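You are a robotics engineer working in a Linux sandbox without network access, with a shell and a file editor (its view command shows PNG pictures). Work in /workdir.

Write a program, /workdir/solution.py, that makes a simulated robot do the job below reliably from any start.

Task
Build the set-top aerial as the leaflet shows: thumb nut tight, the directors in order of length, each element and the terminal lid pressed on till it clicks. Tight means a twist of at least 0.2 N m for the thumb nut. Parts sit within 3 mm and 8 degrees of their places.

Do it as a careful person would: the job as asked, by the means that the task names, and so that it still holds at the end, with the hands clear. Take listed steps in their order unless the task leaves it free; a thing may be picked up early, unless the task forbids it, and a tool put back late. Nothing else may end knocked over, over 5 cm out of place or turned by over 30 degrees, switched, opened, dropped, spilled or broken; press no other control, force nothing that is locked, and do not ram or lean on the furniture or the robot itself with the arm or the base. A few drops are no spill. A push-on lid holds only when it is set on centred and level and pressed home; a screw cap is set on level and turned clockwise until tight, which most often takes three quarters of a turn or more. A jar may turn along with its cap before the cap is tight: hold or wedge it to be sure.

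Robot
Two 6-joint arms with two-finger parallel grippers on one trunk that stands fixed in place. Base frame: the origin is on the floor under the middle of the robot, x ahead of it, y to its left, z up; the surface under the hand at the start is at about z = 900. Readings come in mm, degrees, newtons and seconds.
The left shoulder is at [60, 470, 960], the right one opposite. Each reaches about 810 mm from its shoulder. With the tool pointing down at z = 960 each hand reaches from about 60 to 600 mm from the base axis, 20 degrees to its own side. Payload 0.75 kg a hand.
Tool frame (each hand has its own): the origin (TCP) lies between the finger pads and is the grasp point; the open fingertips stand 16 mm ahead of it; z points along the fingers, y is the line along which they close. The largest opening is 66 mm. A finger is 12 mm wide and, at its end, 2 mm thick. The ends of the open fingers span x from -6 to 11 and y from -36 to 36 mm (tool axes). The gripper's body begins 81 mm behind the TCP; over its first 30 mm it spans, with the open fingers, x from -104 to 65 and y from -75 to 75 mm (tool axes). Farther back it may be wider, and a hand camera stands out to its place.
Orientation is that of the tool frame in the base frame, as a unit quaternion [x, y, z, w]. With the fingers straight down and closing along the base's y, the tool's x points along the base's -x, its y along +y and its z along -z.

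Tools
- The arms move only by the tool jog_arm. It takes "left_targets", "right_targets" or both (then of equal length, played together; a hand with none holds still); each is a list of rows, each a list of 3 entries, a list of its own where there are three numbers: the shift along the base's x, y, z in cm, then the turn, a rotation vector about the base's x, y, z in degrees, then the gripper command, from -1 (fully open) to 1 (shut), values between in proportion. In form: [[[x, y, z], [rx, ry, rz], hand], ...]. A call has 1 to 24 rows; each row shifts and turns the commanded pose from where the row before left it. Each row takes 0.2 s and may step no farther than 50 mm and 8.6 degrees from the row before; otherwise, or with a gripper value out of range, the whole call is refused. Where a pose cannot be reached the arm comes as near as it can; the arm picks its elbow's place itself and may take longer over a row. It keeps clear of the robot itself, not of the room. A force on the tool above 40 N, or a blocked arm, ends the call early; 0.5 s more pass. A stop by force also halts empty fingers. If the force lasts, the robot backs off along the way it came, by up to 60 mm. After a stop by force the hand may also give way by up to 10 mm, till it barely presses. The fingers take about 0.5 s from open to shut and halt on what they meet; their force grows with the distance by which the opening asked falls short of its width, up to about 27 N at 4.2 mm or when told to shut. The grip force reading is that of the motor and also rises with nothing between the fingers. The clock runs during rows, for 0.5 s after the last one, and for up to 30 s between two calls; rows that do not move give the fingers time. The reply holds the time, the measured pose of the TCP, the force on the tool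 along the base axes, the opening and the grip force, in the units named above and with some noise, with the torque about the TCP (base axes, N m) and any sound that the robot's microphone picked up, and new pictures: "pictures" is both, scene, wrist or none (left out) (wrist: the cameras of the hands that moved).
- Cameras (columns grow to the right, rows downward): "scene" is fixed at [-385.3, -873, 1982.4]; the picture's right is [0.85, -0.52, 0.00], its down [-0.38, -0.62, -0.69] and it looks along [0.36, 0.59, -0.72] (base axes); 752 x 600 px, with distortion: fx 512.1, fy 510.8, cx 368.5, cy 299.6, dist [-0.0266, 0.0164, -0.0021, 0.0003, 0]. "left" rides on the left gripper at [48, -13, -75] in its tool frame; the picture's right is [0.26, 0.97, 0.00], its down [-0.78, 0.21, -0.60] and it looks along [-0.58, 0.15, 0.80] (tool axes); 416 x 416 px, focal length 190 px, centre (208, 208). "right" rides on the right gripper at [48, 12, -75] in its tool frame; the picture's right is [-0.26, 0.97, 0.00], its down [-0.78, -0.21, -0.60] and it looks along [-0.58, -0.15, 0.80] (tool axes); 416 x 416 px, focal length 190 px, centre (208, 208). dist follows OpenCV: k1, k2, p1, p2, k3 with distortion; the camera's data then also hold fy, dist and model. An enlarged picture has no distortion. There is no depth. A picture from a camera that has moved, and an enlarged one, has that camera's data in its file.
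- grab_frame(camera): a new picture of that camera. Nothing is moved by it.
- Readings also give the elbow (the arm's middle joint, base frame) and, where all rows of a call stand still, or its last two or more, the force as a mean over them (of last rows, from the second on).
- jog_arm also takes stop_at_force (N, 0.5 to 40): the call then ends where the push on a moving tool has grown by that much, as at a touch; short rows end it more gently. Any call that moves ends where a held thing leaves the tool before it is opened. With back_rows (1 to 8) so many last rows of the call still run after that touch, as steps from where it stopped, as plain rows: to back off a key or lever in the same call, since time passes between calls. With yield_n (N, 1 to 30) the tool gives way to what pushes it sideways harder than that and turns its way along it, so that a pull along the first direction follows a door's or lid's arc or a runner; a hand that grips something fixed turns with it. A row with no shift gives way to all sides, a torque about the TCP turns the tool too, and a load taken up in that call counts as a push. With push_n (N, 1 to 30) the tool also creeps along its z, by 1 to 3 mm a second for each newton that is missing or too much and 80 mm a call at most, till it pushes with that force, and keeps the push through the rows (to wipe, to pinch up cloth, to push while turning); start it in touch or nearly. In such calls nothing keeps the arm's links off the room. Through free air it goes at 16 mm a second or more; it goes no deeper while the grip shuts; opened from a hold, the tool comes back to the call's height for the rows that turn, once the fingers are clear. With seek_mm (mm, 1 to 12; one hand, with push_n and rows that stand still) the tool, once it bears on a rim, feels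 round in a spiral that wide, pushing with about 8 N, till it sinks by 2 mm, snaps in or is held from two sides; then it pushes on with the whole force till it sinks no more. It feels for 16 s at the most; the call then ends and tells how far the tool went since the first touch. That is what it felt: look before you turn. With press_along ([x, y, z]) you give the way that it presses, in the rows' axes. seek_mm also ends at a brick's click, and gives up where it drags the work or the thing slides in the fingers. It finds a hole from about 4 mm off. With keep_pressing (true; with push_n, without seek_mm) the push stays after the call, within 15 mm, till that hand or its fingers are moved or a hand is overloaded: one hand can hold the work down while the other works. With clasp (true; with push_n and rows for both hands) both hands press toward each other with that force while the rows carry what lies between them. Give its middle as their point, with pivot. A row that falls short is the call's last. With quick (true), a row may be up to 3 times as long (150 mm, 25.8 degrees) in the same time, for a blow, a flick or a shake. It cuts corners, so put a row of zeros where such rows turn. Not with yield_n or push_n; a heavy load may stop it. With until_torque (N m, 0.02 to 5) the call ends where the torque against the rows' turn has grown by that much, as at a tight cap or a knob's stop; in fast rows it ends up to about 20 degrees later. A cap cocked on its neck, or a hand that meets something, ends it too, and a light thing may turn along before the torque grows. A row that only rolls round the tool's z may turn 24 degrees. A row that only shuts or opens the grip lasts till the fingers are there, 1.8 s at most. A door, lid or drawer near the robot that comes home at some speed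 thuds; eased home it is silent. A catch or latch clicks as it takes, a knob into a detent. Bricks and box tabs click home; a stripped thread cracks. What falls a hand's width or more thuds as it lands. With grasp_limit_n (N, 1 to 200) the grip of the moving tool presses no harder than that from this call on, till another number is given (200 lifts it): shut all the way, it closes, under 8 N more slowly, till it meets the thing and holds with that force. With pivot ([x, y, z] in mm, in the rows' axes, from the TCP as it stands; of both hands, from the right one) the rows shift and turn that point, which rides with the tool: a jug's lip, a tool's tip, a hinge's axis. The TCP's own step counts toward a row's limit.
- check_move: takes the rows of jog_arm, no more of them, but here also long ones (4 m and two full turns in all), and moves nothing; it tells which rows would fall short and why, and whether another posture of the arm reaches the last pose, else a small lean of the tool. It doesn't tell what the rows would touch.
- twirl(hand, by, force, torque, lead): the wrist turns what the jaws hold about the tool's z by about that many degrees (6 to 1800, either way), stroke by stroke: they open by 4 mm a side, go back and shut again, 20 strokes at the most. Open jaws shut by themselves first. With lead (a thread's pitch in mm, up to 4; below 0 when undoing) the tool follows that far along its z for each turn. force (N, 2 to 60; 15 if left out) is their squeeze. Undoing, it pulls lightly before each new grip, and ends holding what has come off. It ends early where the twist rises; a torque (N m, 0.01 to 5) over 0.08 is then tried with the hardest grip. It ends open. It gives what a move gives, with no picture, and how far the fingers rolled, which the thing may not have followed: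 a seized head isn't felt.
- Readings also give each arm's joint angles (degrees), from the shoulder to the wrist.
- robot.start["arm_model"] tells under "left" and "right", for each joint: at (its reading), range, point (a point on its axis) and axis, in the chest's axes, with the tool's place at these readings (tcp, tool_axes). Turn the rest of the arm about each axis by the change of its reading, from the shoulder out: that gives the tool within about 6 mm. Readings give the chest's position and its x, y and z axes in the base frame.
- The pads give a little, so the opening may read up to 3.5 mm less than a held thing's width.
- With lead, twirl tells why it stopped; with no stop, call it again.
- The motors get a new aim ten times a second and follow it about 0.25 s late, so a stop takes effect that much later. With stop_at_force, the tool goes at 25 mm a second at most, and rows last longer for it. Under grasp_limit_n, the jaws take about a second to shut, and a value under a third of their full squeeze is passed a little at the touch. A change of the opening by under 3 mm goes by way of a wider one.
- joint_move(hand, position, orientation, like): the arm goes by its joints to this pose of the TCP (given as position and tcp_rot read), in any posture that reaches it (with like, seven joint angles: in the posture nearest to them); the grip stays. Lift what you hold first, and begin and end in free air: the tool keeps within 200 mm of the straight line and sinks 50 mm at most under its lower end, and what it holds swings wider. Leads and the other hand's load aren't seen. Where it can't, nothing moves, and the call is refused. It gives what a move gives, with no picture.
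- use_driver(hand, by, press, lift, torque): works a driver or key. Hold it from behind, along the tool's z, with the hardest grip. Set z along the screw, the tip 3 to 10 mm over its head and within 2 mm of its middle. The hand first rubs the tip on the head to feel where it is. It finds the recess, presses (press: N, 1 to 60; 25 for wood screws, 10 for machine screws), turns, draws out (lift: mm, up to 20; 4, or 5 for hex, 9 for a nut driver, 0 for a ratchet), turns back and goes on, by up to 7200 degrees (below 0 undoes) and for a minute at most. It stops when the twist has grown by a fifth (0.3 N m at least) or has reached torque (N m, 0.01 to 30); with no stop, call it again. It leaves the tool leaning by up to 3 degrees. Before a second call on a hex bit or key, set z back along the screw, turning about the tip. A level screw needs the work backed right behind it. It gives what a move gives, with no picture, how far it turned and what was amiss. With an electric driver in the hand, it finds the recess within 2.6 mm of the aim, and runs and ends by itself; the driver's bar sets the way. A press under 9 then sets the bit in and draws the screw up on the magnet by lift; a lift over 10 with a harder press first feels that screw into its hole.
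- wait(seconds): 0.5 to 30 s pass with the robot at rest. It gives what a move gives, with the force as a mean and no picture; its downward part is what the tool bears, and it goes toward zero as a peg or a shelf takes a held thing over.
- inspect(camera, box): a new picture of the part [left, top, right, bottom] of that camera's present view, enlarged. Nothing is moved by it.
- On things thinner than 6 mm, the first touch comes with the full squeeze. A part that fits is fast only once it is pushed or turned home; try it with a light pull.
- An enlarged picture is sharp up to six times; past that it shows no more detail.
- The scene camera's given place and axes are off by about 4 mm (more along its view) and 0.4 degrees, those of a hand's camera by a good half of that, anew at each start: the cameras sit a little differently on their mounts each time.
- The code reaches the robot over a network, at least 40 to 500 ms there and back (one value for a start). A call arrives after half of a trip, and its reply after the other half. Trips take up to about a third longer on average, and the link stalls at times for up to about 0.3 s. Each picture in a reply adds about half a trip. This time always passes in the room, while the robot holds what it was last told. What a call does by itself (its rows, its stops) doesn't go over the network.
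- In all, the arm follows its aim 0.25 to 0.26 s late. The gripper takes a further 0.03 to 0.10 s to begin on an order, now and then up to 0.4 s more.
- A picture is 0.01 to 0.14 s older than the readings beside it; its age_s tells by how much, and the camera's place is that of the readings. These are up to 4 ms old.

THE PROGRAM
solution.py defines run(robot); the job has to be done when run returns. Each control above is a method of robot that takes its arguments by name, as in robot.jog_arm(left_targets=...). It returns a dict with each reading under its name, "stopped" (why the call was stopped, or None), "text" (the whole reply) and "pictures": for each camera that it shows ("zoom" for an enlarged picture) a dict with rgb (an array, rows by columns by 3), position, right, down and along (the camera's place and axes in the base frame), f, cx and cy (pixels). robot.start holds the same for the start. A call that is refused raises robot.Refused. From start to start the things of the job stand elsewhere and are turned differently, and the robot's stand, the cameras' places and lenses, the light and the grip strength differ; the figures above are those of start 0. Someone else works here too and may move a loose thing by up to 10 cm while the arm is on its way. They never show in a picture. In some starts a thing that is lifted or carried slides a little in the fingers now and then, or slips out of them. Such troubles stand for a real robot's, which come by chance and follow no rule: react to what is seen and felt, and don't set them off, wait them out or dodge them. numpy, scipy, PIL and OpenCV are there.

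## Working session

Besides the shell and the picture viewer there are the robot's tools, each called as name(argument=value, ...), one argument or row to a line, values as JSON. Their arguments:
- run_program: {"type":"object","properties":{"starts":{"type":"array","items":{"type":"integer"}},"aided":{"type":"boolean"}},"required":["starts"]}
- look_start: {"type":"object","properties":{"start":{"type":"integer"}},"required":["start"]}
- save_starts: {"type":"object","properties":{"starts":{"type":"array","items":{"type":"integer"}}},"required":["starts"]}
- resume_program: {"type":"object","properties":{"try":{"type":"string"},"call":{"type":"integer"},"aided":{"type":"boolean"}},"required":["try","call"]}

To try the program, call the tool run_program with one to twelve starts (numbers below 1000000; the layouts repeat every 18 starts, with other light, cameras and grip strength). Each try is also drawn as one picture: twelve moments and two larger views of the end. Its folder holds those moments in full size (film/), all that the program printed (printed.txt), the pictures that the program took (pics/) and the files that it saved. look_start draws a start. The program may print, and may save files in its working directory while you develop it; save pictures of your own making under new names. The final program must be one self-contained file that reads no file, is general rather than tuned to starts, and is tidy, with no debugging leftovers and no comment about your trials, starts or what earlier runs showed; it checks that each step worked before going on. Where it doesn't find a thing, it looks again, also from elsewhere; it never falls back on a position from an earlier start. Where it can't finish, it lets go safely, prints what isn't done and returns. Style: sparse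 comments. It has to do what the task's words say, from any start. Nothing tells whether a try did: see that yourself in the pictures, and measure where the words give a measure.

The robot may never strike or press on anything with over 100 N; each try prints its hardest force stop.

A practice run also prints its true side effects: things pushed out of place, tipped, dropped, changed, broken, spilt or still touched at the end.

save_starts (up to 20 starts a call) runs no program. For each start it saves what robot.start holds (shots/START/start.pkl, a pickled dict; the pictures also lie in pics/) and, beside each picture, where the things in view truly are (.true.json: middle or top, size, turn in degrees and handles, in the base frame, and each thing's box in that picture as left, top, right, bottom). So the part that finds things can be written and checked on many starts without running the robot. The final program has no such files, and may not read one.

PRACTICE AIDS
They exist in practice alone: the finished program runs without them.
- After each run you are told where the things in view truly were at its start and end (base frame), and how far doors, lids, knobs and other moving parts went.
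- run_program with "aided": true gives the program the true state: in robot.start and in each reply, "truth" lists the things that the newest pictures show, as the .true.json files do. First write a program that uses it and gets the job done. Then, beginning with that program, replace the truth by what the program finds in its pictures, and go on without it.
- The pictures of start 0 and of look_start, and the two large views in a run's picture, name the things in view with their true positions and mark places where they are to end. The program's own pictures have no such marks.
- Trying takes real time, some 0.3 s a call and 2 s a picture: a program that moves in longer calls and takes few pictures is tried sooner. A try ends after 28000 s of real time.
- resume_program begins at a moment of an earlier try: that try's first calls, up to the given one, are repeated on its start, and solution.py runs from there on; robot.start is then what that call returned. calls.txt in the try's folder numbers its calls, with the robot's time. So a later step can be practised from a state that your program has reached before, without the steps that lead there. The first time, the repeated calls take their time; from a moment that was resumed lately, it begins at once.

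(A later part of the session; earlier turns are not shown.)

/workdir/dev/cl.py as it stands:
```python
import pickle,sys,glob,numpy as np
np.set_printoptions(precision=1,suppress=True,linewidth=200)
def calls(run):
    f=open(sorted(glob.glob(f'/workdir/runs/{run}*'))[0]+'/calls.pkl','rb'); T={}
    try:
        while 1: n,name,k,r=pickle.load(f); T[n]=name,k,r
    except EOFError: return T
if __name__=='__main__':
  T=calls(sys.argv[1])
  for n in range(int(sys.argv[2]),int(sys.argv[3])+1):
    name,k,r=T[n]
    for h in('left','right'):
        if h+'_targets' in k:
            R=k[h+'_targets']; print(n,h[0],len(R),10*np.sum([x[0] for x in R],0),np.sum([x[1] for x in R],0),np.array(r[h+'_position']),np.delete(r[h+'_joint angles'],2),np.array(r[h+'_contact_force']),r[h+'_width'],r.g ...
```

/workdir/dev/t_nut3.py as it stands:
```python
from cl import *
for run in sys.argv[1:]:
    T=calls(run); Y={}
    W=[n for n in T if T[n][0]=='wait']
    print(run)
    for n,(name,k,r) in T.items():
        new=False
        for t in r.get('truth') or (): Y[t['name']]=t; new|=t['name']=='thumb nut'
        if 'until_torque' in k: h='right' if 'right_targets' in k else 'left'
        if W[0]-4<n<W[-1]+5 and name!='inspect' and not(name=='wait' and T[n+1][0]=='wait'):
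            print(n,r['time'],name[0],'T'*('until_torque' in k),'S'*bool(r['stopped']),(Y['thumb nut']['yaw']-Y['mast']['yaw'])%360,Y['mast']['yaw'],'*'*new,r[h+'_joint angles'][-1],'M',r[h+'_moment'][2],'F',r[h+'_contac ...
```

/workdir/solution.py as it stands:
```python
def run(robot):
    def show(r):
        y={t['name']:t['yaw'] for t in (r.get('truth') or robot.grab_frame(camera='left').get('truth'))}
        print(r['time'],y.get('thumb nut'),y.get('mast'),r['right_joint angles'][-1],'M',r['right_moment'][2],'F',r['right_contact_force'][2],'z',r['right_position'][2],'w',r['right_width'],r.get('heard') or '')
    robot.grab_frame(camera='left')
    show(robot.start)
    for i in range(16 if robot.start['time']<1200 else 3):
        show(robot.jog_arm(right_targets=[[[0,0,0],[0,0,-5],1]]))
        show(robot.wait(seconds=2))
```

resume_program(
  try="035_start1822",
  call=618,
  aided=true,
)

```text
start 1822: the program crashed; ended at 1195 s after 1 calls; force stops 0; side effects: ae nut is still touched; picture: runs/039_start1822/film.png
truly, at the start (base frame, mm): aerial foot middle [455.0, -132.0, 923.0], turned 176.0 degrees; mast middle [461.0, -329.0, 963.0], turned -87.0 degrees; boom middle [274.0, -101.0, 907.0], turned -90.0 degrees; thumb nut middle [474.0, -271.0, 907.0], turned -20.0 degrees; reflector middle [405.0, -550.0, 954.0], turned -90.0 degrees; dipole middle [383.0, -466.0, 924.0], turned 89.0 degrees; director middle [420.0, 220.0, 926.0], turned -90.0 degrees; director middle [420.0, 328.0, 926.0], turned -90.0 degrees; director middle [420.0, 148.0, 926.0], turned -90.0 degrees; director middle [277.0, 206.0, 911.0], turned -14.0 degrees; director middle [458.0, 104.0, 919.0], turned -98.0 degrees; director middle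 [402.0, 424.0, 911.0], turned 66.0 degrees; director middle [307.0, 31.0, 911.0], turned -55.0 degrees; terminal lid middle [408.0, -399.0, 916.0], turned 180.0 degrees; director board middle [420.0, 220.0, 912.0], turned -90.0 degrees; flat screwdriver middle [677.0, 287.0, 912.0], turned 32.0 degrees
truly, at the end (base frame, mm): aerial foot middle [388.0, -113.0, 923.0], turned -111.0 degrees; mast middle [388.0, -113.0, 975.0], turned -111.0 degrees; boom middle [406.0, -67.0, 1015.0], turned 69.0 degrees; thumb nut middle [388.0, -113.0, 1030.0], turned 158.0 degrees; reflector middle [405.0, -550.0, 954.0], turned -90.0 degrees; dipole middle [383.0, -466.0, 924.0], turned 89.0 degrees; director middle [420.0, 220.0, 926.0], turned -90.0 degrees; director middle [420.0, 328.0, 926.0], turned -90.0 degrees; director middle [420.0, 148.0, 926.0], turned -90.0 degrees; director middle [277.0, 206.0, 911.0], turned -14.0 degrees; director middle [402.0, 424.0, 911.0], turned 66.0 degrees; terminal lid middle [408.0, -399.0, 916.0], turned 180.0 degrees; director board middle [420.0, 220.0, 912.0], turned -90.0 degrees; fittings board middle [405.0, -470.0, 915.0], turned -90.0 degrees; leaflet middle [712.0, -327.0, 1033.0], turned -89.0 degrees; black rag middle [754.0, 3.0, 911.0], its own corners [[598.0, 19.0, 903.0], [743.0, -146.0, 909.0], [913.0, 10.0, 901.0], [753.0, 54.0, 908.0]], 60% lying open
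Traceback (most recent call last):
  File "solution.py", line 6, in run
    show(robot.start)
    ~~~~^^^^^^^^^^^^^
  File "solution.py", line 3, in show
    y={t['name']:t['yaw'] for t in (r.get('truth') or robot.grab_frame(camera='left').get('truth'))}
                 ~^^^^^^^
KeyError: 'yaw'
```

resume_program(
  try="035_start1822",
  call=678,
  aided=true,
)

```text
start 1822: the program crashed; ended at 1258 s after 1 calls; force stops 0; side effects: ae nut is still touched; picture: runs/040_start1822/film.png
truly, at the start (base frame, mm): aerial foot middle [455.0, -132.0, 923.0], turned 176.0 degrees; mast middle [461.0, -329.0, 963.0], turned -87.0 degrees; boom middle [274.0, -101.0, 907.0], turned -90.0 degrees; thumb nut middle [474.0, -271.0, 907.0], turned -20.0 degrees; reflector middle [405.0, -550.0, 954.0], turned -90.0 degrees; dipole middle [383.0, -466.0, 924.0], turned 89.0 degrees; director middle [420.0, 220.0, 926.0], turned -90.0 degrees; director middle [420.0, 328.0, 926.0], turned -90.0 degrees; director middle [420.0, 148.0, 926.0], turned -90.0 degrees; director middle [277.0, 206.0, 911.0], turned -14.0 degrees; director middle [458.0, 104.0, 919.0], turned -98.0 degrees; director middle [402.0, 424.0, 911.0], turned 66.0 degrees; director middle [307.0, 31.0, 911.0], turned -55.0 degrees; terminal lid middle [408.0, -399.0, 916.0], turned 180.0 degrees; director board middle [420.0, 220.0, 912.0], turned -90.0 degrees; flat screwdriver middle [677.0, 287.0, 912.0], turned 32.0 degrees
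truly, at the end (base frame, mm): aerial foot middle [388.0, -113.0, 923.0], turned -111.0 degrees; mast middle [389.0, -112.0, 975.0], turned -111.0 degrees; boom middle [408.0, -64.0, 1014.0], turned 69.0 degrees; thumb nut middle [391.0, -110.0, 1031.0], turned 88.0 degrees; reflector middle [405.0, -550.0, 954.0], turned -90.0 degrees; dipole middle [383.0, -466.0, 924.0], turned 89.0 degrees; director middle [420.0, 220.0, 926.0], turned -90.0 degrees; director middle [420.0, 328.0, 926.0], turned -90.0 degrees; director middle [277.0, 206.0, 911.0], turned -14.0 degrees; director middle [572.0, 357.0, 911.0], turned -74.0 degrees; director middle [402.0, 424.0, 911.0], turned 66.0 degrees; director middle [543.0, 261.0, 911.0], turned -62.0 degrees; terminal lid middle [408.0, -399.0, 916.0], turned 180.0 degrees; director board middle [420.0, 220.0, 912.0], turned -90.0 degrees; fittings board middle [405.0, -470.0, 915.0], turned -90.0 degrees; leaflet middle [712.0, -327.0, 1033.0], turned -89.0 degrees
Traceback (most recent call last):
  File "solution.py", line 6, in run
    show(robot.start)
    ~~~~^^^^^^^^^^^^^
  File "solution.py", line 3, in show
    y={t['name']:t['yaw'] for t in (r.get('truth') or robot.grab_frame(camera='left').get('truth'))}
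                 ~^^^^^^^
KeyError: 'yaw'
```

```bash
cd /workdir; sed -i "s/t\['yaw'\]/t.get('yaw')/" solution.py; sed -i "s/range(16 if robot.start\['time'\]<1200 else 3)/range(20 if robot.start['time']<1200 else 8 if robot.start['time']>1250 else 0)/; s/'M',r\['right_moment'\]\[2\],'F',r\['right_contact_force'\]\[2\],'z',r\['right_position'\]\[2\]/r['right_moment'][2],r['right_contact_force'],r['right_position']/" solution.py
```

```text
(no output)
```

resume_program(
  try="035_start1822",
  call=678,
  aided=true,
)

```text
start 1822: the program ran to its end; ended at 1285 s after 17 calls; force stops 0; side effects: ae boom is still touched; ae nut is still touched; picture: runs/041_start1822/film.png
truly, at the start (base frame, mm): aerial foot middle [455.0, -132.0, 923.0], turned 176.0 degrees; mast middle [461.0, -329.0, 963.0], turned -87.0 degrees; boom middle [274.0, -101.0, 907.0], turned -90.0 degrees; thumb nut middle [474.0, -271.0, 907.0], turned -20.0 degrees; reflector middle [405.0, -550.0, 954.0], turned -90.0 degrees; dipole middle [383.0, -466.0, 924.0], turned 89.0 degrees; director middle [420.0, 220.0, 926.0], turned -90.0 degrees; director middle [420.0, 328.0, 926.0], turned -90.0 degrees; director middle [420.0, 148.0, 926.0], turned -90.0 degrees; director middle [277.0, 206.0, 911.0], turned -14.0 degrees; director middle [458.0, 104.0, 919.0], turned -98.0 degrees; director middle [402.0, 424.0, 911.0], turned 66.0 degrees; director middle [307.0, 31.0, 911.0], turned -55.0 degrees; terminal lid middle [408.0, -399.0, 916.0], turned 180.0 degrees; director board middle [420.0, 220.0, 912.0], turned -90.0 degrees; flat screwdriver middle [677.0, 287.0, 912.0], turned 32.0 degrees
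truly, at the end (base frame, mm): aerial foot middle [387.0, -103.0, 923.0], turned -117.0 degrees; mast middle [388.0, -103.0, 975.0], turned -120.0 degrees; boom middle [413.0, -60.0, 1014.0], turned 59.0 degrees; thumb nut middle [389.0, -102.0, 1030.0], turned 77.0 degrees; reflector middle [405.0, -550.0, 954.0], turned -90.0 degrees; dipole middle [383.0, -466.0, 924.0], turned 89.0 degrees; director middle [420.0, 220.0, 926.0], turned -90.0 degrees; director middle [420.0, 328.0, 926.0], turned -90.0 degrees; director middle [277.0, 206.0, 911.0], turned -14.0 degrees; director middle [402.0, 424.0, 911.0], turned 66.0 degrees; terminal lid middle [408.0, -399.0, 916.0], turned 180.0 degrees; director board middle [420.0, 220.0, 912.0], turned -90.0 degrees; fittings board middle [405.0, -470.0, 915.0], turned -90.0 degrees; leaflet middle [712.0, -327.0, 1033.0], turned -89.0 degrees; black rag middle [754.0, 3.0, 911.0], its own corners [[598.0, 19.0, 903.0], [743.0, -146.0, 909.0], [913.0, 10.0, 901.0], [753.0, 54.0, 908.0]], 60% lying open; cross-head screwdriver middle [726.0, 180.0, 913.0], turned 16.0 degrees
1257.3 88.0 -111.0 -20.4 0.3 [-2.7, -4.4, 14.4] [388.7, -119.1, 1039.7] w 22.2 
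1258.3 87.0 -112.0 -17.3 0.58 [-8.1, -10.8, 7.5] [388.2, -119.3, 1039.7] w 22.2 
1261.0 87.0 -112.0 -16.8 0.54 [-9.5, -11.4, 7.6] [388.1, -119.4, 1039.6] w 22.2 
1261.8 87.0 -112.0 -11.8 0.56 [-3.9, -6.5, 12.1] [388.0, -119.1, 1039.4] w 21.4 
1264.4 87.0 -112.0 -11.8 0.52 [-4.7, -6.8, 13.3] [388.2, -119.2, 1039.4] w 21.2 
1265.4 85.0 -114.0 -8.4 0.81 [-5.8, -7.8, 13.6] [387.1, -117.3, 1039.3] w 21.4 
1268.0 84.0 -114.0 -8.0 0.71 [-11.4, -12.4, 5.6] [386.7, -117.2, 1039.3] w 21.5 
1268.9 83.0 -115.0 -3.0 0.79 [-4.6, -7.2, 10.8] [386.5, -116.7, 1039.2] w 22.7 
1271.5 83.0 -115.0 -2.8 0.74 [-5.9, -7.4, 11.0] [386.6, -116.7, 1039.2] w 23.1 
1272.3 82.0 -116.0 1.9 0.81 [-4.1, -6.8, 11.0] [385.9, -115.4, 1038.9] w 24.5 
1274.9 82.0 -116.0 2.0 0.76 [-5.6, -7.1, 11.0] [385.9, -115.3, 1038.9] w 24.5 
1275.8 80.0 -118.0 6.3 0.89 [-2.9, -2.9, 11.8] [384.6, -114.2, 1038.9] w 25.4 
1278.4 80.0 -118.0 6.6 0.79 [-2.2, -3.4, 11.7] [384.4, -114.0, 1038.7] w 25.6 
1279.2 79.0 -119.0 11.7 0.77 [-0.5, -0.1, 12.6] [384.5, -113.0, 1037.8] w 27.5 
1281.8 79.0 -119.0 11.8 0.81 [-1.2, -0.8, 12.2] [384.6, -113.0, 1037.7] w 27.5 
1282.6 78.0 -120.0 15.1 1.03 [-9.4, -9.1, 3.6] [384.2, -112.5, 1037.6] w 28.5 
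1285.2 77.0 -120.0 15.7 0.97 [-8.5, -9.0, 3.2] [383.9, -112.3, 1037.6] w 28.8
```

resume_program(
  try="035_start1822",
  call=618,
  aided=true,
)

```text
start 1822: the program ran to its end; ended at 1264 s after 41 calls; force stops 0; side effects: ae boom is still touched; ae nut is still touched; picture: runs/042_start1822/film.png
truly, at the start (base frame, mm): aerial foot middle [455.0, -132.0, 923.0], turned 176.0 degrees; mast middle [461.0, -329.0, 963.0], turned -87.0 degrees; boom middle [274.0, -101.0, 907.0], turned -90.0 degrees; thumb nut middle [474.0, -271.0, 907.0], turned -20.0 degrees; reflector middle [405.0, -550.0, 954.0], turned -90.0 degrees; dipole middle [383.0, -466.0, 924.0], turned 89.0 degrees; director middle [420.0, 220.0, 926.0], turned -90.0 degrees; director middle [420.0, 328.0, 926.0], turned -90.0 degrees; director middle [420.0, 148.0, 926.0], turned -90.0 degrees; director middle [277.0, 206.0, 911.0], turned -14.0 degrees; director middle [458.0, 104.0, 919.0], turned -98.0 degrees; director middle [402.0, 424.0, 911.0], turned 66.0 degrees; director middle [307.0, 31.0, 911.0], turned -55.0 degrees; terminal lid middle [408.0, -399.0, 916.0], turned 180.0 degrees; director board middle [420.0, 220.0, 912.0], turned -90.0 degrees; flat screwdriver middle [677.0, 287.0, 912.0], turned 32.0 degrees
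truly, at the end (base frame, mm): aerial foot middle [391.0, -109.0, 923.0], turned -110.0 degrees; mast middle [393.0, -107.0, 975.0], turned -110.0 degrees; boom middle [412.0, -60.0, 1013.0], turned 70.0 degrees; thumb nut middle [396.0, -106.0, 1030.0], turned 148.0 degrees; reflector middle [405.0, -550.0, 954.0], turned -90.0 degrees; dipole middle [383.0, -466.0, 924.0], turned 89.0 degrees; director middle [420.0, 220.0, 926.0], turned -90.0 degrees; director middle [420.0, 328.0, 926.0], turned -90.0 degrees; director middle [420.0, 148.0, 926.0], turned -90.0 degrees; director middle [277.0, 206.0, 911.0], turned -14.0 degrees; director middle [572.0, 357.0, 911.0], turned -74.0 degrees; director middle [402.0, 424.0, 911.0], turned 66.0 degrees; director middle [543.0, 261.0, 911.0], turned -62.0 degrees; terminal lid middle [408.0, -399.0, 916.0], turned 180.0 degrees; director board middle [420.0, 220.0, 912.0], turned -90.0 degrees; fittings board middle [405.0, -470.0, 915.0], turned -90.0 degrees
1.0 -110.2 0.0 [-4.4, -5.9, 5.3] [391.8, -115.9, 1041.1] w 24.1 
1212.8 155.0 -113.0 -106.3 0.1 [-0.9, -3.9, 8.6] [392.5, -116.6, 1040.9] w 23.8 
1215.4 155.0 -112.0 -105.3 0.05 [-2.5, -3.5, 9.4] [392.8, -116.8, 1040.9] w 23.3 
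1216.2 155.0 -112.0 -101.0 0.11 [4.1, 0.9, 15.0] [393.7, -118.0, 1041.1] w 22.9 
1218.9 155.0 -112.0 -100.9 0.12 [3.4, 1.7, 14.3] [393.7, -118.0, 1041.1] w 22.9 
1219.7 155.0 -112.0 -96.2 0.18 [4.3, 2.2, 14.9] [394.2, -118.2, 1040.8] w 22.8 
1222.3 155.0 -112.0 -96.1 0.15 [3.0, 1.2, 14.2] [394.3, -118.3, 1040.8] w 22.7 
1223.2 155.0 -112.0 -91.7 0.2 [4.1, 0.2, 15.0] [394.8, -119.2, 1041.0] w 22.8 
1225.8 155.0 -112.0 -91.6 0.21 [3.9, 0.2, 13.1] [394.8, -119.1, 1041.0] w 22.8 
1226.6 154.0 -113.0 -88.1 0.5 [2.8, -1.0, 14.6] [394.9, -119.3, 1041.0] w 22.3 
1229.2 154.0 -113.0 -87.4 0.38 [4.8, 0.0, 14.2] [394.9, -119.5, 1041.0] w 22.3 
1230.2 157.0 -110.0 -80.0 -0.06 [-1.5, -4.3, 10.3] [395.4, -121.1, 1040.9] w 19.7 
1232.8 157.0 -110.0 -79.9 -0.09 [-2.0, -4.9, 9.0] [395.3, -121.1, 1040.9] w 19.7 
1233.6 157.0 -110.0 -75.4 0.0 [-2.3, -6.6, 10.6] [395.3, -121.6, 1041.0] w 18.7 
1236.2 157.0 -110.0 -75.2 0.0 [-2.7, -5.6, 11.0] [395.4, -121.7, 1041.0] w 18.8 
1237.0 156.0 -110.0 -70.9 0.06 [0.6, -2.6, 14.5] [395.3, -122.8, 1040.5] w 17.8 
1239.6 156.0 -110.0 -70.8 0.08 [-1.2, -5.4, 12.4] [395.4, -122.9, 1040.5] w 17.8 
1240.5 156.0 -111.0 -66.5 0.15 [1.6, -3.9, 13.4] [395.5, -123.5, 1040.6] w 16.9 
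1243.1 156.0 -111.0 -66.3 0.16 [0.8, -5.1, 14.6] [395.6, -123.7, 1040.6] w 16.9 
1243.9 155.0 -111.0 -61.7 0.23 [0.1, -4.2, 14.4] [395.4, -124.4, 1040.4] w 16.3 
1246.5 155.0 -111.0 -61.4 0.19 [-1.6, -6.9, 12.4] [395.5, -124.6, 1040.4] w 16.3 
1247.4 153.0 -111.0 -57.6 0.28 [-5.1, -9.5, 10.1] [394.7, -125.2, 1040.5] w 16.0 
1250.0 152.0 -111.0 -56.7 0.2 [-6.9, -11.7, 7.2] [394.6, -125.3, 1040.6] w 15.9 
1250.8 149.0 -111.0 -52.9 0.32 [-2.5, -6.2, 14.9] [394.2, -125.5, 1040.6] w 15.9 
1253.5 148.0 -111.0 -52.0 0.24 [-7.5, -11.9, 9.5] [394.2, -125.4, 1040.6] w 15.9 
1254.3 144.0 -111.0 -47.6 0.31 [-3.6, -7.8, 15.9] [393.7, -125.5, 1040.6] w 15.9 
1256.9 146.0 -110.0 -45.3 0.05 [-4.9, -8.9, 14.3] [393.9, -125.3, 1040.8] w 12.5 
1257.7 147.0 -110.0 -40.8 0.03 [-4.8, -8.4, 13.3] [394.0, -125.2, 1040.9] w 8.9 
1260.4 148.0 -110.0 -40.7 0.02 [-5.7, -10.6, 12.1] [394.0, -125.1, 1040.8] w 8.7 
1261.2 148.0 -110.0 -36.2 0.14 [-4.2, -7.6, 15.4] [393.7, -125.1, 1040.9] w 7.5 
1263.8 148.0 -110.0 -35.7 0.06 [-5.1, -7.0, 15.1] [393.8, -124.8, 1040.8] w 6.8
```

resume_program(
  try="035_start1822",
  call=638,
  aided=true,
)

```text
start 1822: the program ran to its end; ended at 1216 s after 1 calls; force stops 0; side effects: ae boom is still touched; ae nut is still touched; picture: runs/043_start1822/film.png
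truly, at the start (base frame, mm): aerial foot middle [455.0, -132.0, 923.0], turned 176.0 degrees; mast middle [461.0, -329.0, 963.0], turned -87.0 degrees; boom middle [274.0, -101.0, 907.0], turned -90.0 degrees; thumb nut middle [474.0, -271.0, 907.0], turned -20.0 degrees; reflector middle [405.0, -550.0, 954.0], turned -90.0 degrees; dipole middle [383.0, -466.0, 924.0], turned 89.0 degrees; director middle [420.0, 220.0, 926.0], turned -90.0 degrees; director middle [420.0, 328.0, 926.0], turned -90.0 degrees; director middle [420.0, 148.0, 926.0], turned -90.0 degrees; director middle [277.0, 206.0, 911.0], turned -14.0 degrees; director middle [458.0, 104.0, 919.0], turned -98.0 degrees; director middle [402.0, 424.0, 911.0], turned 66.0 degrees; director middle [307.0, 31.0, 911.0], turned -55.0 degrees; terminal lid middle [408.0, -399.0, 916.0], turned 180.0 degrees; director board middle [420.0, 220.0, 912.0], turned -90.0 degrees; flat screwdriver middle [677.0, 287.0, 912.0], turned 32.0 degrees
truly, at the end (base frame, mm): aerial foot middle [388.0, -113.0, 923.0], turned -111.0 degrees; mast middle [388.0, -113.0, 975.0], turned -112.0 degrees; boom middle [407.0, -67.0, 1015.0], turned 68.0 degrees; thumb nut middle [388.0, -112.0, 1030.0], turned 141.0 degrees; reflector middle [405.0, -550.0, 954.0], turned -90.0 degrees; dipole middle [383.0, -466.0, 924.0], turned 89.0 degrees; director middle [420.0, 220.0, 926.0], turned -90.0 degrees; director middle [420.0, 328.0, 926.0], turned -90.0 degrees; director middle [420.0, 148.0, 926.0], turned -90.0 degrees; director middle [277.0, 206.0, 911.0], turned -14.0 degrees; director middle [402.0, 424.0, 911.0], turned 66.0 degrees; terminal lid middle [408.0, -399.0, 916.0], turned 180.0 degrees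; director board middle [420.0, 220.0, 912.0], turned -90.0 degrees; fittings board middle [405.0, -470.0, 915.0], turned -90.0 degrees; leaflet middle [712.0, -327.0, 1033.0], turned -89.0 degrees; black rag middle [754.0, 3.0, 911.0], its own corners [[598.0, 19.0, 903.0], [743.0, -146.0, 909.0], [913.0, 10.0, 901.0], [753.0, 54.0, 908.0]], 60% lying open
1215.3 141.0 -112.0 -96.9 0.1 [0.5, -0.5, 11.3] [391.9, -116.2, 1039.7] w 24.3
```

resume_program(
  try="035_start1822",
  call=650,
  aided=true,
)

```text
start 1822: the program ran to its end; ended at 1228 s after 1 calls; force stops 0; side effects: ae boom is still touched; ae nut is still touched; picture: runs/044_start1822/film.png
truly, at the start (base frame, mm): aerial foot middle [455.0, -132.0, 923.0], turned 176.0 degrees; mast middle [461.0, -329.0, 963.0], turned -87.0 degrees; boom middle [274.0, -101.0, 907.0], turned -90.0 degrees; thumb nut middle [474.0, -271.0, 907.0], turned -20.0 degrees; reflector middle [405.0, -550.0, 954.0], turned -90.0 degrees; dipole middle [383.0, -466.0, 924.0], turned 89.0 degrees; director middle [420.0, 220.0, 926.0], turned -90.0 degrees; director middle [420.0, 328.0, 926.0], turned -90.0 degrees; director middle [420.0, 148.0, 926.0], turned -90.0 degrees; director middle [277.0, 206.0, 911.0], turned -14.0 degrees; director middle [458.0, 104.0, 919.0], turned -98.0 degrees; director middle [402.0, 424.0, 911.0], turned 66.0 degrees; director middle [307.0, 31.0, 911.0], turned -55.0 degrees; terminal lid middle [408.0, -399.0, 916.0], turned 180.0 degrees; director board middle [420.0, 220.0, 912.0], turned -90.0 degrees; flat screwdriver middle [677.0, 287.0, 912.0], turned 32.0 degrees
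truly, at the end (base frame, mm): aerial foot middle [388.0, -113.0, 923.0], turned -111.0 degrees; mast middle [388.0, -113.0, 975.0], turned -112.0 degrees; boom middle [407.0, -66.0, 1014.0], turned 68.0 degrees; thumb nut middle [388.0, -112.0, 1030.0], turned 118.0 degrees; reflector middle [405.0, -550.0, 954.0], turned -90.0 degrees; dipole middle [383.0, -466.0, 924.0], turned 89.0 degrees; director middle [420.0, 220.0, 926.0], turned -90.0 degrees; director middle [420.0, 328.0, 926.0], turned -90.0 degrees; director middle [420.0, 148.0, 926.0], turned -90.0 degrees; director middle [277.0, 206.0, 911.0], turned -14.0 degrees; director middle [572.0, 357.0, 911.0], turned -74.0 degrees; director middle [402.0, 424.0, 911.0], turned 66.0 degrees; director middle [543.0, 261.0, 911.0], turned -62.0 degrees; terminal lid middle [408.0, -399.0, 916.0], turned 180.0 degrees; director board middle [420.0, 220.0, 912.0], turned -90.0 degrees; fittings board middle [405.0, -470.0, 915.0], turned -90.0 degrees
1228.0 118.0 -112.0 -73.0 0.13 [-4.9, -6.0, 7.1] [391.3, -116.8, 1039.6] w 24.2
```

resume_program(
  try="035_start1822",
  call=662,
  aided=true,
)

```text
start 1822: the program ran to its end; ended at 1241 s after 1 calls; force stops 0; side effects: ae boom is still touched; ae nut is still touched; picture: runs/045_start1822/film.png
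truly, at the start (base frame, mm): aerial foot middle [455.0, -132.0, 923.0], turned 176.0 degrees; mast middle [461.0, -329.0, 963.0], turned -87.0 degrees; boom middle [274.0, -101.0, 907.0], turned -90.0 degrees; thumb nut middle [474.0, -271.0, 907.0], turned -20.0 degrees; reflector middle [405.0, -550.0, 954.0], turned -90.0 degrees; dipole middle [383.0, -466.0, 924.0], turned 89.0 degrees; director middle [420.0, 220.0, 926.0], turned -90.0 degrees; director middle [420.0, 328.0, 926.0], turned -90.0 degrees; director middle [420.0, 148.0, 926.0], turned -90.0 degrees; director middle [277.0, 206.0, 911.0], turned -14.0 degrees; director middle [458.0, 104.0, 919.0], turned -98.0 degrees; director middle [402.0, 424.0, 911.0], turned 66.0 degrees; director middle [307.0, 31.0, 911.0], turned -55.0 degrees; terminal lid middle [408.0, -399.0, 916.0], turned 180.0 degrees; director board middle [420.0, 220.0, 912.0], turned -90.0 degrees; flat screwdriver middle [677.0, 287.0, 912.0], turned 32.0 degrees
truly, at the end (base frame, mm): aerial foot middle [388.0, -113.0, 923.0], turned -111.0 degrees; mast middle [388.0, -112.0, 975.0], turned -112.0 degrees; boom middle [407.0, -66.0, 1014.0], turned 68.0 degrees; thumb nut middle [389.0, -111.0, 1030.0], turned 95.0 degrees; reflector middle [405.0, -550.0, 954.0], turned -90.0 degrees; dipole middle [383.0, -466.0, 924.0], turned 89.0 degrees; director middle [420.0, 220.0, 926.0], turned -90.0 degrees; director middle [420.0, 328.0, 926.0], turned -90.0 degrees; director middle [420.0, 148.0, 926.0], turned -90.0 degrees; director middle [277.0, 206.0, 911.0], turned -14.0 degrees; director middle [572.0, 357.0, 911.0], turned -74.0 degrees; director middle [402.0, 424.0, 911.0], turned 66.0 degrees; terminal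 lid middle [408.0, -399.0, 916.0], turned 180.0 degrees; director board middle [420.0, 220.0, 912.0], turned -90.0 degrees; fittings board middle [405.0, -470.0, 915.0], turned -90.0 degrees; leaflet middle [712.0, -327.0, 1033.0], turned -89.0 degrees
1240.6 95.0 -112.0 -49.3 0.17 [-0.5, -1.3, 13.9] [390.3, -116.8, 1039.5] w 24.2
```

```bash
cd /workdir; head -14 runs/042*/printed.txt; cd dev; cat > t_nut4.py <<'E'
from cl import *
import os,collections
H=collections.Counter()
for R in sorted(glob.glob('/workdir/runs/0[0-3]*')):
    if not os.path.exists(R+'/calls.pkl'): continue
    run=os.path.basename(R)
    try: T=calls(run)
    except Exception: continue
    for n,(name,k,r) in T.items():
        if r.get('heard'): H[str(r['heard'])[:60]]+=1
        if 'crack' in str(r.get('heard')): print('CRACK',run,n)
    N=[n for n in T if 'until_torque' in T[n][1]]; W=[n for n in T if T[n][0]=='wait']
    if N and W and run>'029':
        M=[n for n in N if n<W[0]]; k,r=T[M[-1]][1:]; h='right' if 'right_targets' in k else 'left'
        print(run[9:],round((len(M)-1)//2*280+r[h+'_joint angles'][-1]+150),end='; ')
print(H.most_common(12))
E
python t_nut4.py
```

```text
1194.3 158.0 -111.0 -134.8 0.0 [-2.0, -1.7, 14.8] [388.6, -115.1, 1047.0] w 23.2 
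1195.3 156.0 -113.0 -131.6 0.24 [-4.2, -4.2, 10.8] [388.8, -114.6, 1046.3] w 23.2 
1198.0 156.0 -113.0 -131.4 0.23 [-4.5, -4.2, 11.8] [388.9, -114.5, 1046.3] w 23.2 
1198.8 155.0 -113.0 -126.4 0.23 [-5.0, -5.2, 8.9] [389.0, -114.4, 1043.6] w 23.7 
1201.4 155.0 -113.0 -126.3 0.19 [-4.3, -5.1, 8.7] [389.1, -114.3, 1043.6] w 23.7 
1202.3 155.0 -113.0 -121.6 0.26 [-0.3, -1.4, 10.4] [389.7, -114.6, 1042.6] w 24.4 
1205.0 155.0 -113.0 -121.3 0.23 [0.2, -1.1, 10.4] [389.8, -114.7, 1042.5] w 24.4 
1205.9 155.0 -113.0 -116.7 0.21 [0.3, -3.1, 9.1] [390.6, -115.2, 1041.8] w 24.6 
1208.5 155.0 -113.0 -116.2 0.18 [-2.4, -3.6, 7.1] [390.7, -115.2, 1041.7] w 24.6 
1209.3 156.0 -111.0 -110.4 0.01 [-4.5, -5.8, 5.6] [391.7, -116.0, 1041.1] w 24.1 
1212.0 156.0 -111.0 -110.2 0.0 [-4.4, -5.9, 5.3] [391.8, -115.9, 1041.1] w 24.1 
1212.8 155.0 -113.0 -106.3 0.1 [-0.9, -3.9, 8.6] [392.5, -116.6, 1040.9] w 23.8 
1215.4 155.0 -112.0 -105.3 0.05 [-2.5, -3.5, 9.4] [392.8, -116.8, 1040.9] w 23.3 
1216.2 155.0 -112.0 -101.0 0.11 [4.1, 0.9, 15.0] [393.7, -118.0, 1041.1] w 22.9 
132 1994; 133 2233; 136 2258; 137 2240; 138 2238; 139 2166; 140 2236; 141 2254; 142 2200; 143 2228; 0 2188; 131 2369; 136 2255; 145 2222; 146 2238; 147 2213; 151 2226; 153 2226; 155 2216; 161 2227; 4 2340; 131 2190; 144 2217; 147 2186; 150 1981; 152 2236; 156 2238; 157 2258; 158 2240; 159 2222; 160 2255; 4 2216; 1800 2230; 201 2207; 202 2236; 204 2520; 206 2218; 209 2240; 211 2231; 212 2229; 213 2200; 215 2224; [('snap', 489), ('thud', 20), ('pop', 20), ('pop, snap', 1)]
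```

resume_program(
  try="035_start1822",
  call=627,
  aided=true,
)

```text
start 1822: the program ran to its end; ended at 1204 s after 1 calls; force stops 0; side effects: ae boom is still touched; ae nut is still touched; picture: runs/046_start1822/film.png
truly, at the start (base frame, mm): aerial foot middle [455.0, -132.0, 923.0], turned 176.0 degrees; mast middle [461.0, -329.0, 963.0], turned -87.0 degrees; boom middle [274.0, -101.0, 907.0], turned -90.0 degrees; thumb nut middle [474.0, -271.0, 907.0], turned -20.0 degrees; reflector middle [405.0, -550.0, 954.0], turned -90.0 degrees; dipole middle [383.0, -466.0, 924.0], turned 89.0 degrees; director middle [420.0, 220.0, 926.0], turned -90.0 degrees; director middle [420.0, 328.0, 926.0], turned -90.0 degrees; director middle [420.0, 148.0, 926.0], turned -90.0 degrees; director middle [277.0, 206.0, 911.0], turned -14.0 degrees; director middle [458.0, 104.0, 919.0], turned -98.0 degrees; director middle [402.0, 424.0, 911.0], turned 66.0 degrees; director middle [307.0, 31.0, 911.0], turned -55.0 degrees; terminal lid middle [408.0, -399.0, 916.0], turned 180.0 degrees; director board middle [420.0, 220.0, 912.0], turned -90.0 degrees; flat screwdriver middle [677.0, 287.0, 912.0], turned 32.0 degrees
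truly, at the end (base frame, mm): aerial foot middle [388.0, -113.0, 923.0], turned -111.0 degrees; mast middle [388.0, -113.0, 975.0], turned -113.0 degrees; boom middle [406.0, -67.0, 1015.0], turned 67.0 degrees; thumb nut middle [388.0, -113.0, 1030.0], turned 155.0 degrees; reflector middle [405.0, -550.0, 954.0], turned -90.0 degrees; dipole middle [383.0, -466.0, 924.0], turned 89.0 degrees; director middle [420.0, 220.0, 926.0], turned -90.0 degrees; director middle [420.0, 328.0, 926.0], turned -90.0 degrees; director middle [420.0, 148.0, 926.0], turned -90.0 degrees; director middle [277.0, 206.0, 911.0], turned -14.0 degrees; director middle [402.0, 424.0, 911.0], turned 66.0 degrees; terminal lid middle [408.0, -399.0, 916.0], turned 180.0 degrees; director board middle [420.0, 220.0, 912.0], turned -90.0 degrees; fittings board middle [405.0, -470.0, 915.0], turned -90.0 degrees; leaflet middle [712.0, -327.0, 1033.0], turned -89.0 degrees; black rag middle [754.0, 3.0, 911.0], its own corners [[598.0, 19.0, 903.0], [743.0, -146.0, 909.0], [913.0, 10.0, 901.0], [753.0, 54.0, 908.0]], 60% lying open
1203.6 155.0 -113.0 -113.4 0.23 [-3.9, -5.0, 4.2] [391.4, -115.7, 1040.1] w 24.7
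```

resume_program(
  try="035_start1822",
  call=631,
  aided=true,
)

```text
start 1822: the program ran to its end; ended at 1208 s after 1 calls; force stops 0; side effects: ae boom is still touched; ae nut is still touched; picture: runs/047_start1822/film.png
truly, at the start (base frame, mm): aerial foot middle [455.0, -132.0, 923.0], turned 176.0 degrees; mast middle [461.0, -329.0, 963.0], turned -87.0 degrees; boom middle [274.0, -101.0, 907.0], turned -90.0 degrees; thumb nut middle [474.0, -271.0, 907.0], turned -20.0 degrees; reflector middle [405.0, -550.0, 954.0], turned -90.0 degrees; dipole middle [383.0, -466.0, 924.0], turned 89.0 degrees; director middle [420.0, 220.0, 926.0], turned -90.0 degrees; director middle [420.0, 328.0, 926.0], turned -90.0 degrees; director middle [420.0, 148.0, 926.0], turned -90.0 degrees; director middle [277.0, 206.0, 911.0], turned -14.0 degrees; director middle [458.0, 104.0, 919.0], turned -98.0 degrees; director middle [402.0, 424.0, 911.0], turned 66.0 degrees; director middle [307.0, 31.0, 911.0], turned -55.0 degrees; terminal lid middle [408.0, -399.0, 916.0], turned 180.0 degrees; director board middle [420.0, 220.0, 912.0], turned -90.0 degrees; flat screwdriver middle [677.0, 287.0, 912.0], turned 32.0 degrees
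truly, at the end (base frame, mm): aerial foot middle [388.0, -113.0, 923.0], turned -111.0 degrees; mast middle [388.0, -113.0, 975.0], turned -112.0 degrees; boom middle [406.0, -67.0, 1015.0], turned 68.0 degrees; thumb nut middle [388.0, -112.0, 1030.0], turned 149.0 degrees; reflector middle [405.0, -550.0, 954.0], turned -90.0 degrees; dipole middle [383.0, -466.0, 924.0], turned 89.0 degrees; director middle [420.0, 220.0, 926.0], turned -90.0 degrees; director middle [420.0, 328.0, 926.0], turned -90.0 degrees; director middle [420.0, 148.0, 926.0], turned -90.0 degrees; director middle [277.0, 206.0, 911.0], turned -14.0 degrees; director middle [402.0, 424.0, 911.0], turned 66.0 degrees; terminal lid middle [408.0, -399.0, 916.0], turned 180.0 degrees; director board middle [420.0, 220.0, 912.0], turned -90.0 degrees; fittings board middle [405.0, -470.0, 915.0], turned -90.0 degrees; leaflet middle [712.0, -327.0, 1033.0], turned -89.0 degrees; black rag middle [754.0, 3.0, 911.0], its own corners [[598.0, 19.0, 903.0], [743.0, -146.0, 909.0], [913.0, 10.0, 901.0], [753.0, 54.0, 908.0]], 60% lying open
1207.8 149.0 -112.0 -104.6 0.09 [1.1, 1.6, 6.5] [391.8, -115.9, 1039.9] w 24.3
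```

```bash
cd /workdir/dev; cat > t_nut5.py <<'E'
from cl import *
import os
for R in sorted(glob.glob('/workdir/runs/0[0-3]*')):
    if not os.path.exists(R+'/calls.pkl'): continue
    run=os.path.basename(R)
    try: T=calls(run)
    except Exception: continue
    last=None; tot=0; Y={}; out=[]
    N=[n for n in T if 'until_torque' in T[n][1] or T[n][0]=='wait']
    if len(N)<14: continue
    h=None
    for n,(name,k,r) in T.items():
        for t in r.get('truth') or (): Y[t['name']]=t
        if n>N[-1]+1 or 'thumb nut' not in Y or 'aerial foot' not in Y: continue
        nut,foot=Y['thumb nut'],Y['aerial foot']
        if last is None and not(n>N[0]-60 and 1030<nut['centre'][2]<1039 and np.hypot(*np.subtract(nut['centre'],foot['centre'])[:2])<8): continue
        y=nut['yaw']-foot['yaw']
        if last is not None: lo=60 if 'until_torque' in k else 200; tot+=(last-y+lo)%360-lo
        last=y
        if 'until_torque' in k:
            h='right' if 'right_targets' in k else 'left'; dt=r['time']-T[n-1][2]['time']
            if (r['stopped'] or dt>5.6) and len(out)<5: out.append(f"{tot:.0f}{'S' if r['stopped'] else ''}/{dt:.1f}s")
            g=r[h+'_gripper_force']
    if h: print(run.replace('_start','_'),f'g{g:.0f}',*out,'end',int(tot))
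E
python t_nut5.py
```

```text
016_0 g21 end 1643
022_0 g27 2172S/3.7s end 2187
024_0 g27 1245/6.1s 2175S/3.9s end 2192
024_1 g22 2168S/1.3s 2185S/1.0s end 2194
024_4 g33 2173S/3.7s end 2186
024_7 g33 702/5.8s 2056/7.0s 2172S/4.0s end 2187
026_0 g27 1758/6.0s 2167S/1.4s end 2184
026_12 g33 701/5.6s 2173S/4.1s end 2183
026_4 g34 2174S/3.8s end 2182
026_7 g33 955/5.7s 1765/7.5s 2035/5.7s 2168S/4.4s end 2185
028_108 g33 972/6.0s 1253/6.5s 2170S/3.7s end 2189
028_109 g33 2076/6.4s 2175S/3.3s end 2193
028_110 g33 1482/5.7s 2165S/1.4s end 2194
028_111 g33 2172S/1.4s end 2189
028_112 g22 2167S/1.3s end 2189
028_113 g33 2172S/3.6s 2183S/1.3s end 2187
028_114 g33 2179S/4.1s end 2192
028_116 g33 2174S/4.3s end 2185
028_117 g33 end 2183
028_125 g33 2168S/1.7s end 2190
029_132 g27 2175S/4.2s end 2195
029_133 g33 2043/5.7s 2163S/4.2s end 2178
029_136 g29 2167S/1.3s end 2188
029_137 g33 end 2191
029_138 g20 949/5.6s end 2187
029_139 g25 1009/6.7s 1844/5.9s 2114/5.9s 2172S/2.7s end 2192
029_140 g28 419/5.7s 2172S/4.3s end 2188
029_141 g25 2170S/1.3s 2197S/1.1s 2203S/1.1s end 2206
029_142 g34 2175S/3.4s end 2190
029_143 g33 1505/6.3s 1775/6.5s 2174S/4.1s end 2189
030_0 g27 2176S/3.2s end 2191
030_131 g22 2167S/5.3s end 2195
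030_136 g29 2168S/1.3s end 2192
030_145 g29 2171S/4.3s end 2196
030_146 g20 693/6.4s 2174S/4.3s end 2195
030_147 g25 1522/5.7s 2172S/4.2s 2189S/1.4s end 2289
030_151 g31 969/5.8s 2172S/4.2s end 2194
030_153 g33 2175S/4.0s end 2188
030_155 g27 2172S/3.8s end 2191
030_161 g31 140/5.8s 698/6.6s 1510/6.6s 1779/7.0s 2049/7.1s end 2192
030_4 g34 2166S/3.5s end 2191
031_131 g22 1523/6.5s 2171S/3.3s end 2189
031_144 g30 1790/6.3s 2174S/3.9s end 2190
031_147 g25 2171S/3.5s end 2193
031_150 g29 2173S/4.4s end 2191
031_152 g32 692/5.7s 2176S/4.3s end 2194
031_156 g33 end 2192
031_157 g33 2169S/1.3s end 2198
031_158 g26 2172S/4.6s end 2192
031_159 g33 967/6.6s 1242/6.2s 1781/5.9s 2170S/4.6s end 2192
031_160 g32 2169S/1.3s end 2190
031_4 g33 2173S/3.9s end 2191
034_1800 g22 2174S/4.2s 2183S/1.4s 2184S/1.4s 2184S/1.4s 2185S/1.5s end 2195
034_201 g33 2170S/3.9s end 2196
034_202 g33 end 2194
034_204 g33 2169S/1.5s end 2193
034_206 g23 2174S/3.9s end 2192
034_209 g33 2169S/4.6s end 2194
034_211 g28 2188S/4.2s end 2210
034_212 g22 2172S/4.3s 2178S/1.1s 2191S/1.4s 2193S/1.4s 2193S/1.6s end 2202
034_213 g33 2176S/3.4s end 2190
034_215 g30 2171S/4.2s end 2196
```

```bash
cd /workdir/dev; python t_nut3.py 030_start147 | awk '{$2="";print}' | cut -c1-62 | sed -n '2,200p' | awk 'NR<75' | sed 's/\.0 / /g; s/ \* / /'; python - <<'E'
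from cl import *
T=calls('030_start147'); import collections
C=collections.Counter(l.split(':')[0] for n in T for l in T[n][2].get('text','').split('\n'))
print([k[:70] for k in C if C[k]<30][:40])
W=[n for n in T if T[n][0]=='wait']; print([t for t in T[W[-1]][2]['truth'] if 'nut' in t['name']])
E
```

```text
457  j T 215 74 -12.4 M 0.04 F 0 z 1048.8 w 24.7 25.1
458  j T S 109 76 102.9 M 0.02 F -1.5 z 1052.4 w 23.1 25
459  j 109 76 102.9 M -0.02 F 14.6 z 1047.3 w 23.1 25.0
462  w 109 76 102.9 M -0.02 F 15.6 z 1047.3 w 23.1 24.9
463  j 108 74 109.2 M 0.27 F 16.8 z 1046.5 w 23.1 24.7
466  w 107 74 110 M 0.09 F 16.7 z 1046.4 w 23.1 24.9
467  j 102 74 116.8 M 0.32 F 15 z 1046.1 w 23.2 24.9
470  w 102 74 117.7 M 0.16 F 15.8 z 1046.1 w 23.2 25.2
471  j 101 74 124.9 M 0.26 F 16.8 z 1045.8 w 24.1 25.3
474  w 100 74 125.6 M 0.16 F 14.1 z 1045.7 w 24 24.8
475  j 100 74 133.2 M 0.29 F 8.9 z 1045.5 w 23.5 25.1
478  w 100 74 133.8 M 0.12 F 15.6 z 1045.6 w 23.5 25.0
479  j 95 73 139.7 M 0.42 F 8.5 z 1045.7 w 23.5 24.7
482  w 93 74 140.9 M 0.22 F 7.6 z 1045.5 w 23.5 25.0
483  j 93 74 145.5 M 0.19 F 10.5 z 1045.4 w 22.3 25.0
486  w 93 74 145.7 M 0.16 F 7.4 z 1045.4 w 22.2 24.9
487  j 93 74 152.8 M 0.22 F 14.2 z 1045.4 w 21.2 25.0
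490  w 92 75 153.1 M 0.21 F 13.6 z 1045.4 w 21.1 24.8
491  j 92 75 160.4 M 0.35 F 16.8 z 1045.6 w 20.3 25.6
494  w 91 75 160.9 M 0.23 F 16.2 z 1045.6 w 20.3 25.6
495  j 89 75 163 M 0.54 F 14.1 z 1045.6 w 20 25.0
498  w 89 75 164.2 M 0.36 F 13.8 z 1045.6 w 20.8 24.3
499  j 88 76 163.8 M -0.02 F -3.4 z 1046 w 40.4 0.0
500  j 91 109 51.1 M -0.78 F -5.1 z 1037.6 w 44.7 11.2
501  j S 90 -166 -26.5 M -0.01 F -4.2 z 1039 w 40.5 0.
502  j 90 -166 -150.6 M -0.05 F -2.3 z 1045.8 w 40.6 0.8
503  j 90 -166 -152 M -0.01 F -4.4 z 1047.8 w 40.5 0.2
504  j 90 -166 -151.9 M -0.06 F 0.1 z 1047.3 w 19.5 25.5
505  j 90 -166 -152 M -0.05 F -1.4 z 1047.4 w 35.5 0.3
506  j 90 -166 -151.9 M -0.03 F -5.4 z 1082.6 w 35.4 0.1
507  j 90 -166 -151.9 M 0.02 F -3.2 z 1082.6 w 35.4 0.2
508  j 90 -166 -151.9 M 0.02 F -3.4 z 1082.3 w 35.4 0.0
510  j 90 -166 -68.2 M 0.15 F 2.9 z 1181.8 w 35.4 0.0
511  j 90 -166 -63.6 M 0.13 F 3.5 z 1182.9 w 35.4 0.0
513  j 90 -166 -63.4 M 0.05 F 1.4 z 1183.4 w 35.4 0.0
515  j 90 -166 1.3 M 0.18 F -3.1 z 1190.8 w 35.4 0.0
519  j 90 -166 116.4 M -0.12 F -2.7 z 1071.8 w 35.4 0.2
520  j 90 -166 141.9 M -0.11 F -0.6 z 1046.4 w 35.4 0.1
522  j 90 -166 142 M 0.09 F 0.9 z 1046.1 w 35.4 0.1
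523  j 90 -166 142 M 0.03 F 0.6 z 1045.9 w 35.4 0.0
524  j 90 -166 142 M 0 F 0.7 z 1045.9 w 35.4 0.0
526  j 90 -166 34 M 0.1 F 2.5 z 1102 w 35.4 0.0
527  j 90 -166 -123.1 M 0.12 F 4.1 z 1177.7 w 35.4 0.0
528  j 90 -166 -142.2 M 0 F 3.3 z 1184.8 w 35.4 0.1
530  j 90 -166 -142.4 M 0.03 F 4.1 z 1184.6 w 35.4 0.2
532  j 90 -166 -139 M -0.02 F 2.6 z 1213.3 w 35.4 0.0
534  j 90 -166 -139 M 0.06 F 5 z 1213.1 w 35.4 0.1
536  j 90 -166 -139 M 0 F 0.8 z 1213 w 35.4 0.1
538  j 90 -166 -157.2 M -0.13 F -1.3 z 1060.6 w 35.4 0.1
540  j 90 -166 7.7 M 0.13 F -2.2 z 1166.7 w 35.4 0.1
541  j 90 -166 21.7 M 0.03 F -1.4 z 1181 w 35.4 0.0
543  j 90 -166 21.8 M 0.04 F 0.3 z 1183 w 35.4 0.0
544  j 90 -166 21.8 M 0.04 F -0.5 z 1183.3 w 35.4 0.1
546  j 90 -166 91.5 M 0.1 F 5.4 z 1201.3 w 35.4 0.0
549  j 90 -166 91.5 M 0.09 F 3.4 z 1201.1 w 35.4 0.0
550  j 90 -166 91.5 M 0.07 F 1.7 z 1201.2 w 35.4 0.1
552  j 90 -166 -84.1 M 0.1 F 1.5 z 1119.8 w 35.4 0.1
553  j 90 -166 -90.3 M 0.22 F 0.9 z 1118.1 w 35.4 0.1
555  j 90 -166 -52.3 M -0.01 F -5.1 z 1207.1 w 35.4 0.2
557  j 90 -166 -52.2 M 0.02 F -2.7 z 1207.4 w 35.4 0.1
558  j 90 -166 -52.2 M 0.03 F -1.9 z 1207.4 w 35.4 0.2
560  j 90 -166 -108 M -0.04 F 3.4 z 1211.8 w 35.4 0.1
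562  j 90 -166 -108 M -0.05 F 1.9 z 1211.4 w 35.4 0.1
564  j 90 -166 -95.8 M -0.07 F 1.6 z 1020.7 w 35.4 0.1
565  j 90 -166 -95.8 M -0.09 F 1.5 z 1020.2 w 35.4 0.1
567  j 90 -166 16.6 M -0.04 F -2.5 z 1013.4 w 35.4 0.0
568  j 90 -166 49.9 M -0.04 F -1.6 z 1075.7 w 35.4 0.0
570  j 90 -166 -111.4 M 0.07 F -2.6 z 1173.7 w 35.4 0.1
571  j 90 -166 -125.4 M 0.1 F -2.2 z 1201.2 w 35.4 0.1
573  j 90 -166 -125.4 M -0.01 F -3.6 z 1202.3 w 35.4 0.0
575  j 90 -166 -125.4 M -0.04 F -2.1 z 1203.3 w 35.4 0.1
577  j 90 -166 -131.1 M 0.09 F -3.5 z 1166.6 w 35.4 0.1
579  j 90 -166 -131.1 M 0.07 F -2.3 z 1167 w 35.4 0.1
580  j 90 -166 -131.1 M 0.07 F -2.6 z 1167.1 w 35.4 0.1
['taken', '2.06 times; it has an f, cx and cy of its own', '2.08 times; it has an f, cx and cy of its own', '2.30 times; it has an f, cx and cy of its own', '2.33 times; it has an f, cx and cy of its own', '1.59 times; it has an f, cx and cy of its own', '1.87 times; it has an f, cx and cy of its own', '1.61 times; it has an f, cx and cy of its own', '1.58 times; it has an f, cx and cy of its own', '1.57 times; it has an f, cx and cy of its own', '1.60 times; it has an f, cx and cy of its own', '1.63 times; it has an f, cx and cy of its own', '1.18 times; it has an f, cx and cy of its own', '1.62 times; it has an f, cx and cy of its own', '2.31 times; it has an f, cx and cy of its own', '2.18 times; it has an f, cx and cy of its own', '1.33 times; it has an f, cx and cy of its own', '1.21 times; it has an f, cx and cy of its own', '2.40 times; it has an f, cx and cy of its own', '2.24 times; it has an f, cx and cy of its own', '1.69 times; it has an f, cx and cy of its own', '1.66 times; it has an f, cx and cy of its own', '2.25 times; it has an f, cx and cy of its own', '2.21 times; it has an f, cx and cy of its own',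 '2.26 times; it has an f, cx and cy of its own', '2.03 times; it has an f, cx and cy of its own', '1.90 times; it has an f, cx and cy of its own', '1.00 times; it has an f, cx and cy of its own', '2.12 times; it has an f, cx and cy of its own', '1.84 times; it has an f, cx and cy of its own', '1.27 times; it has an f, cx and cy of its own', '2.27 times; it has an f, cx and cy of its own', '2.01 times; it has an f, cx and cy of its own', '1.51 times; it has an f, cx and cy of its own', '1.64 times; it has an f, cx and cy of its own', '2.23 times; it has an f, cx and cy of its own', '1.92 times; it has an f, cx and cy of its own', '1.56 times; it has an f, cx and cy of its own', '2.22 times; it has an f, cx and cy of its own', '1.98 times; it has an f, cx and cy of its own']
[{'name': 'thumb nut', 'centre': [450.0, -146.0, 1030.0], 'size': [26.0, 26.0, 15.0], 'yaw': -173.0, 'tilt': 0, 'foot_top_z': [1022.0, 1038.0]}]
```

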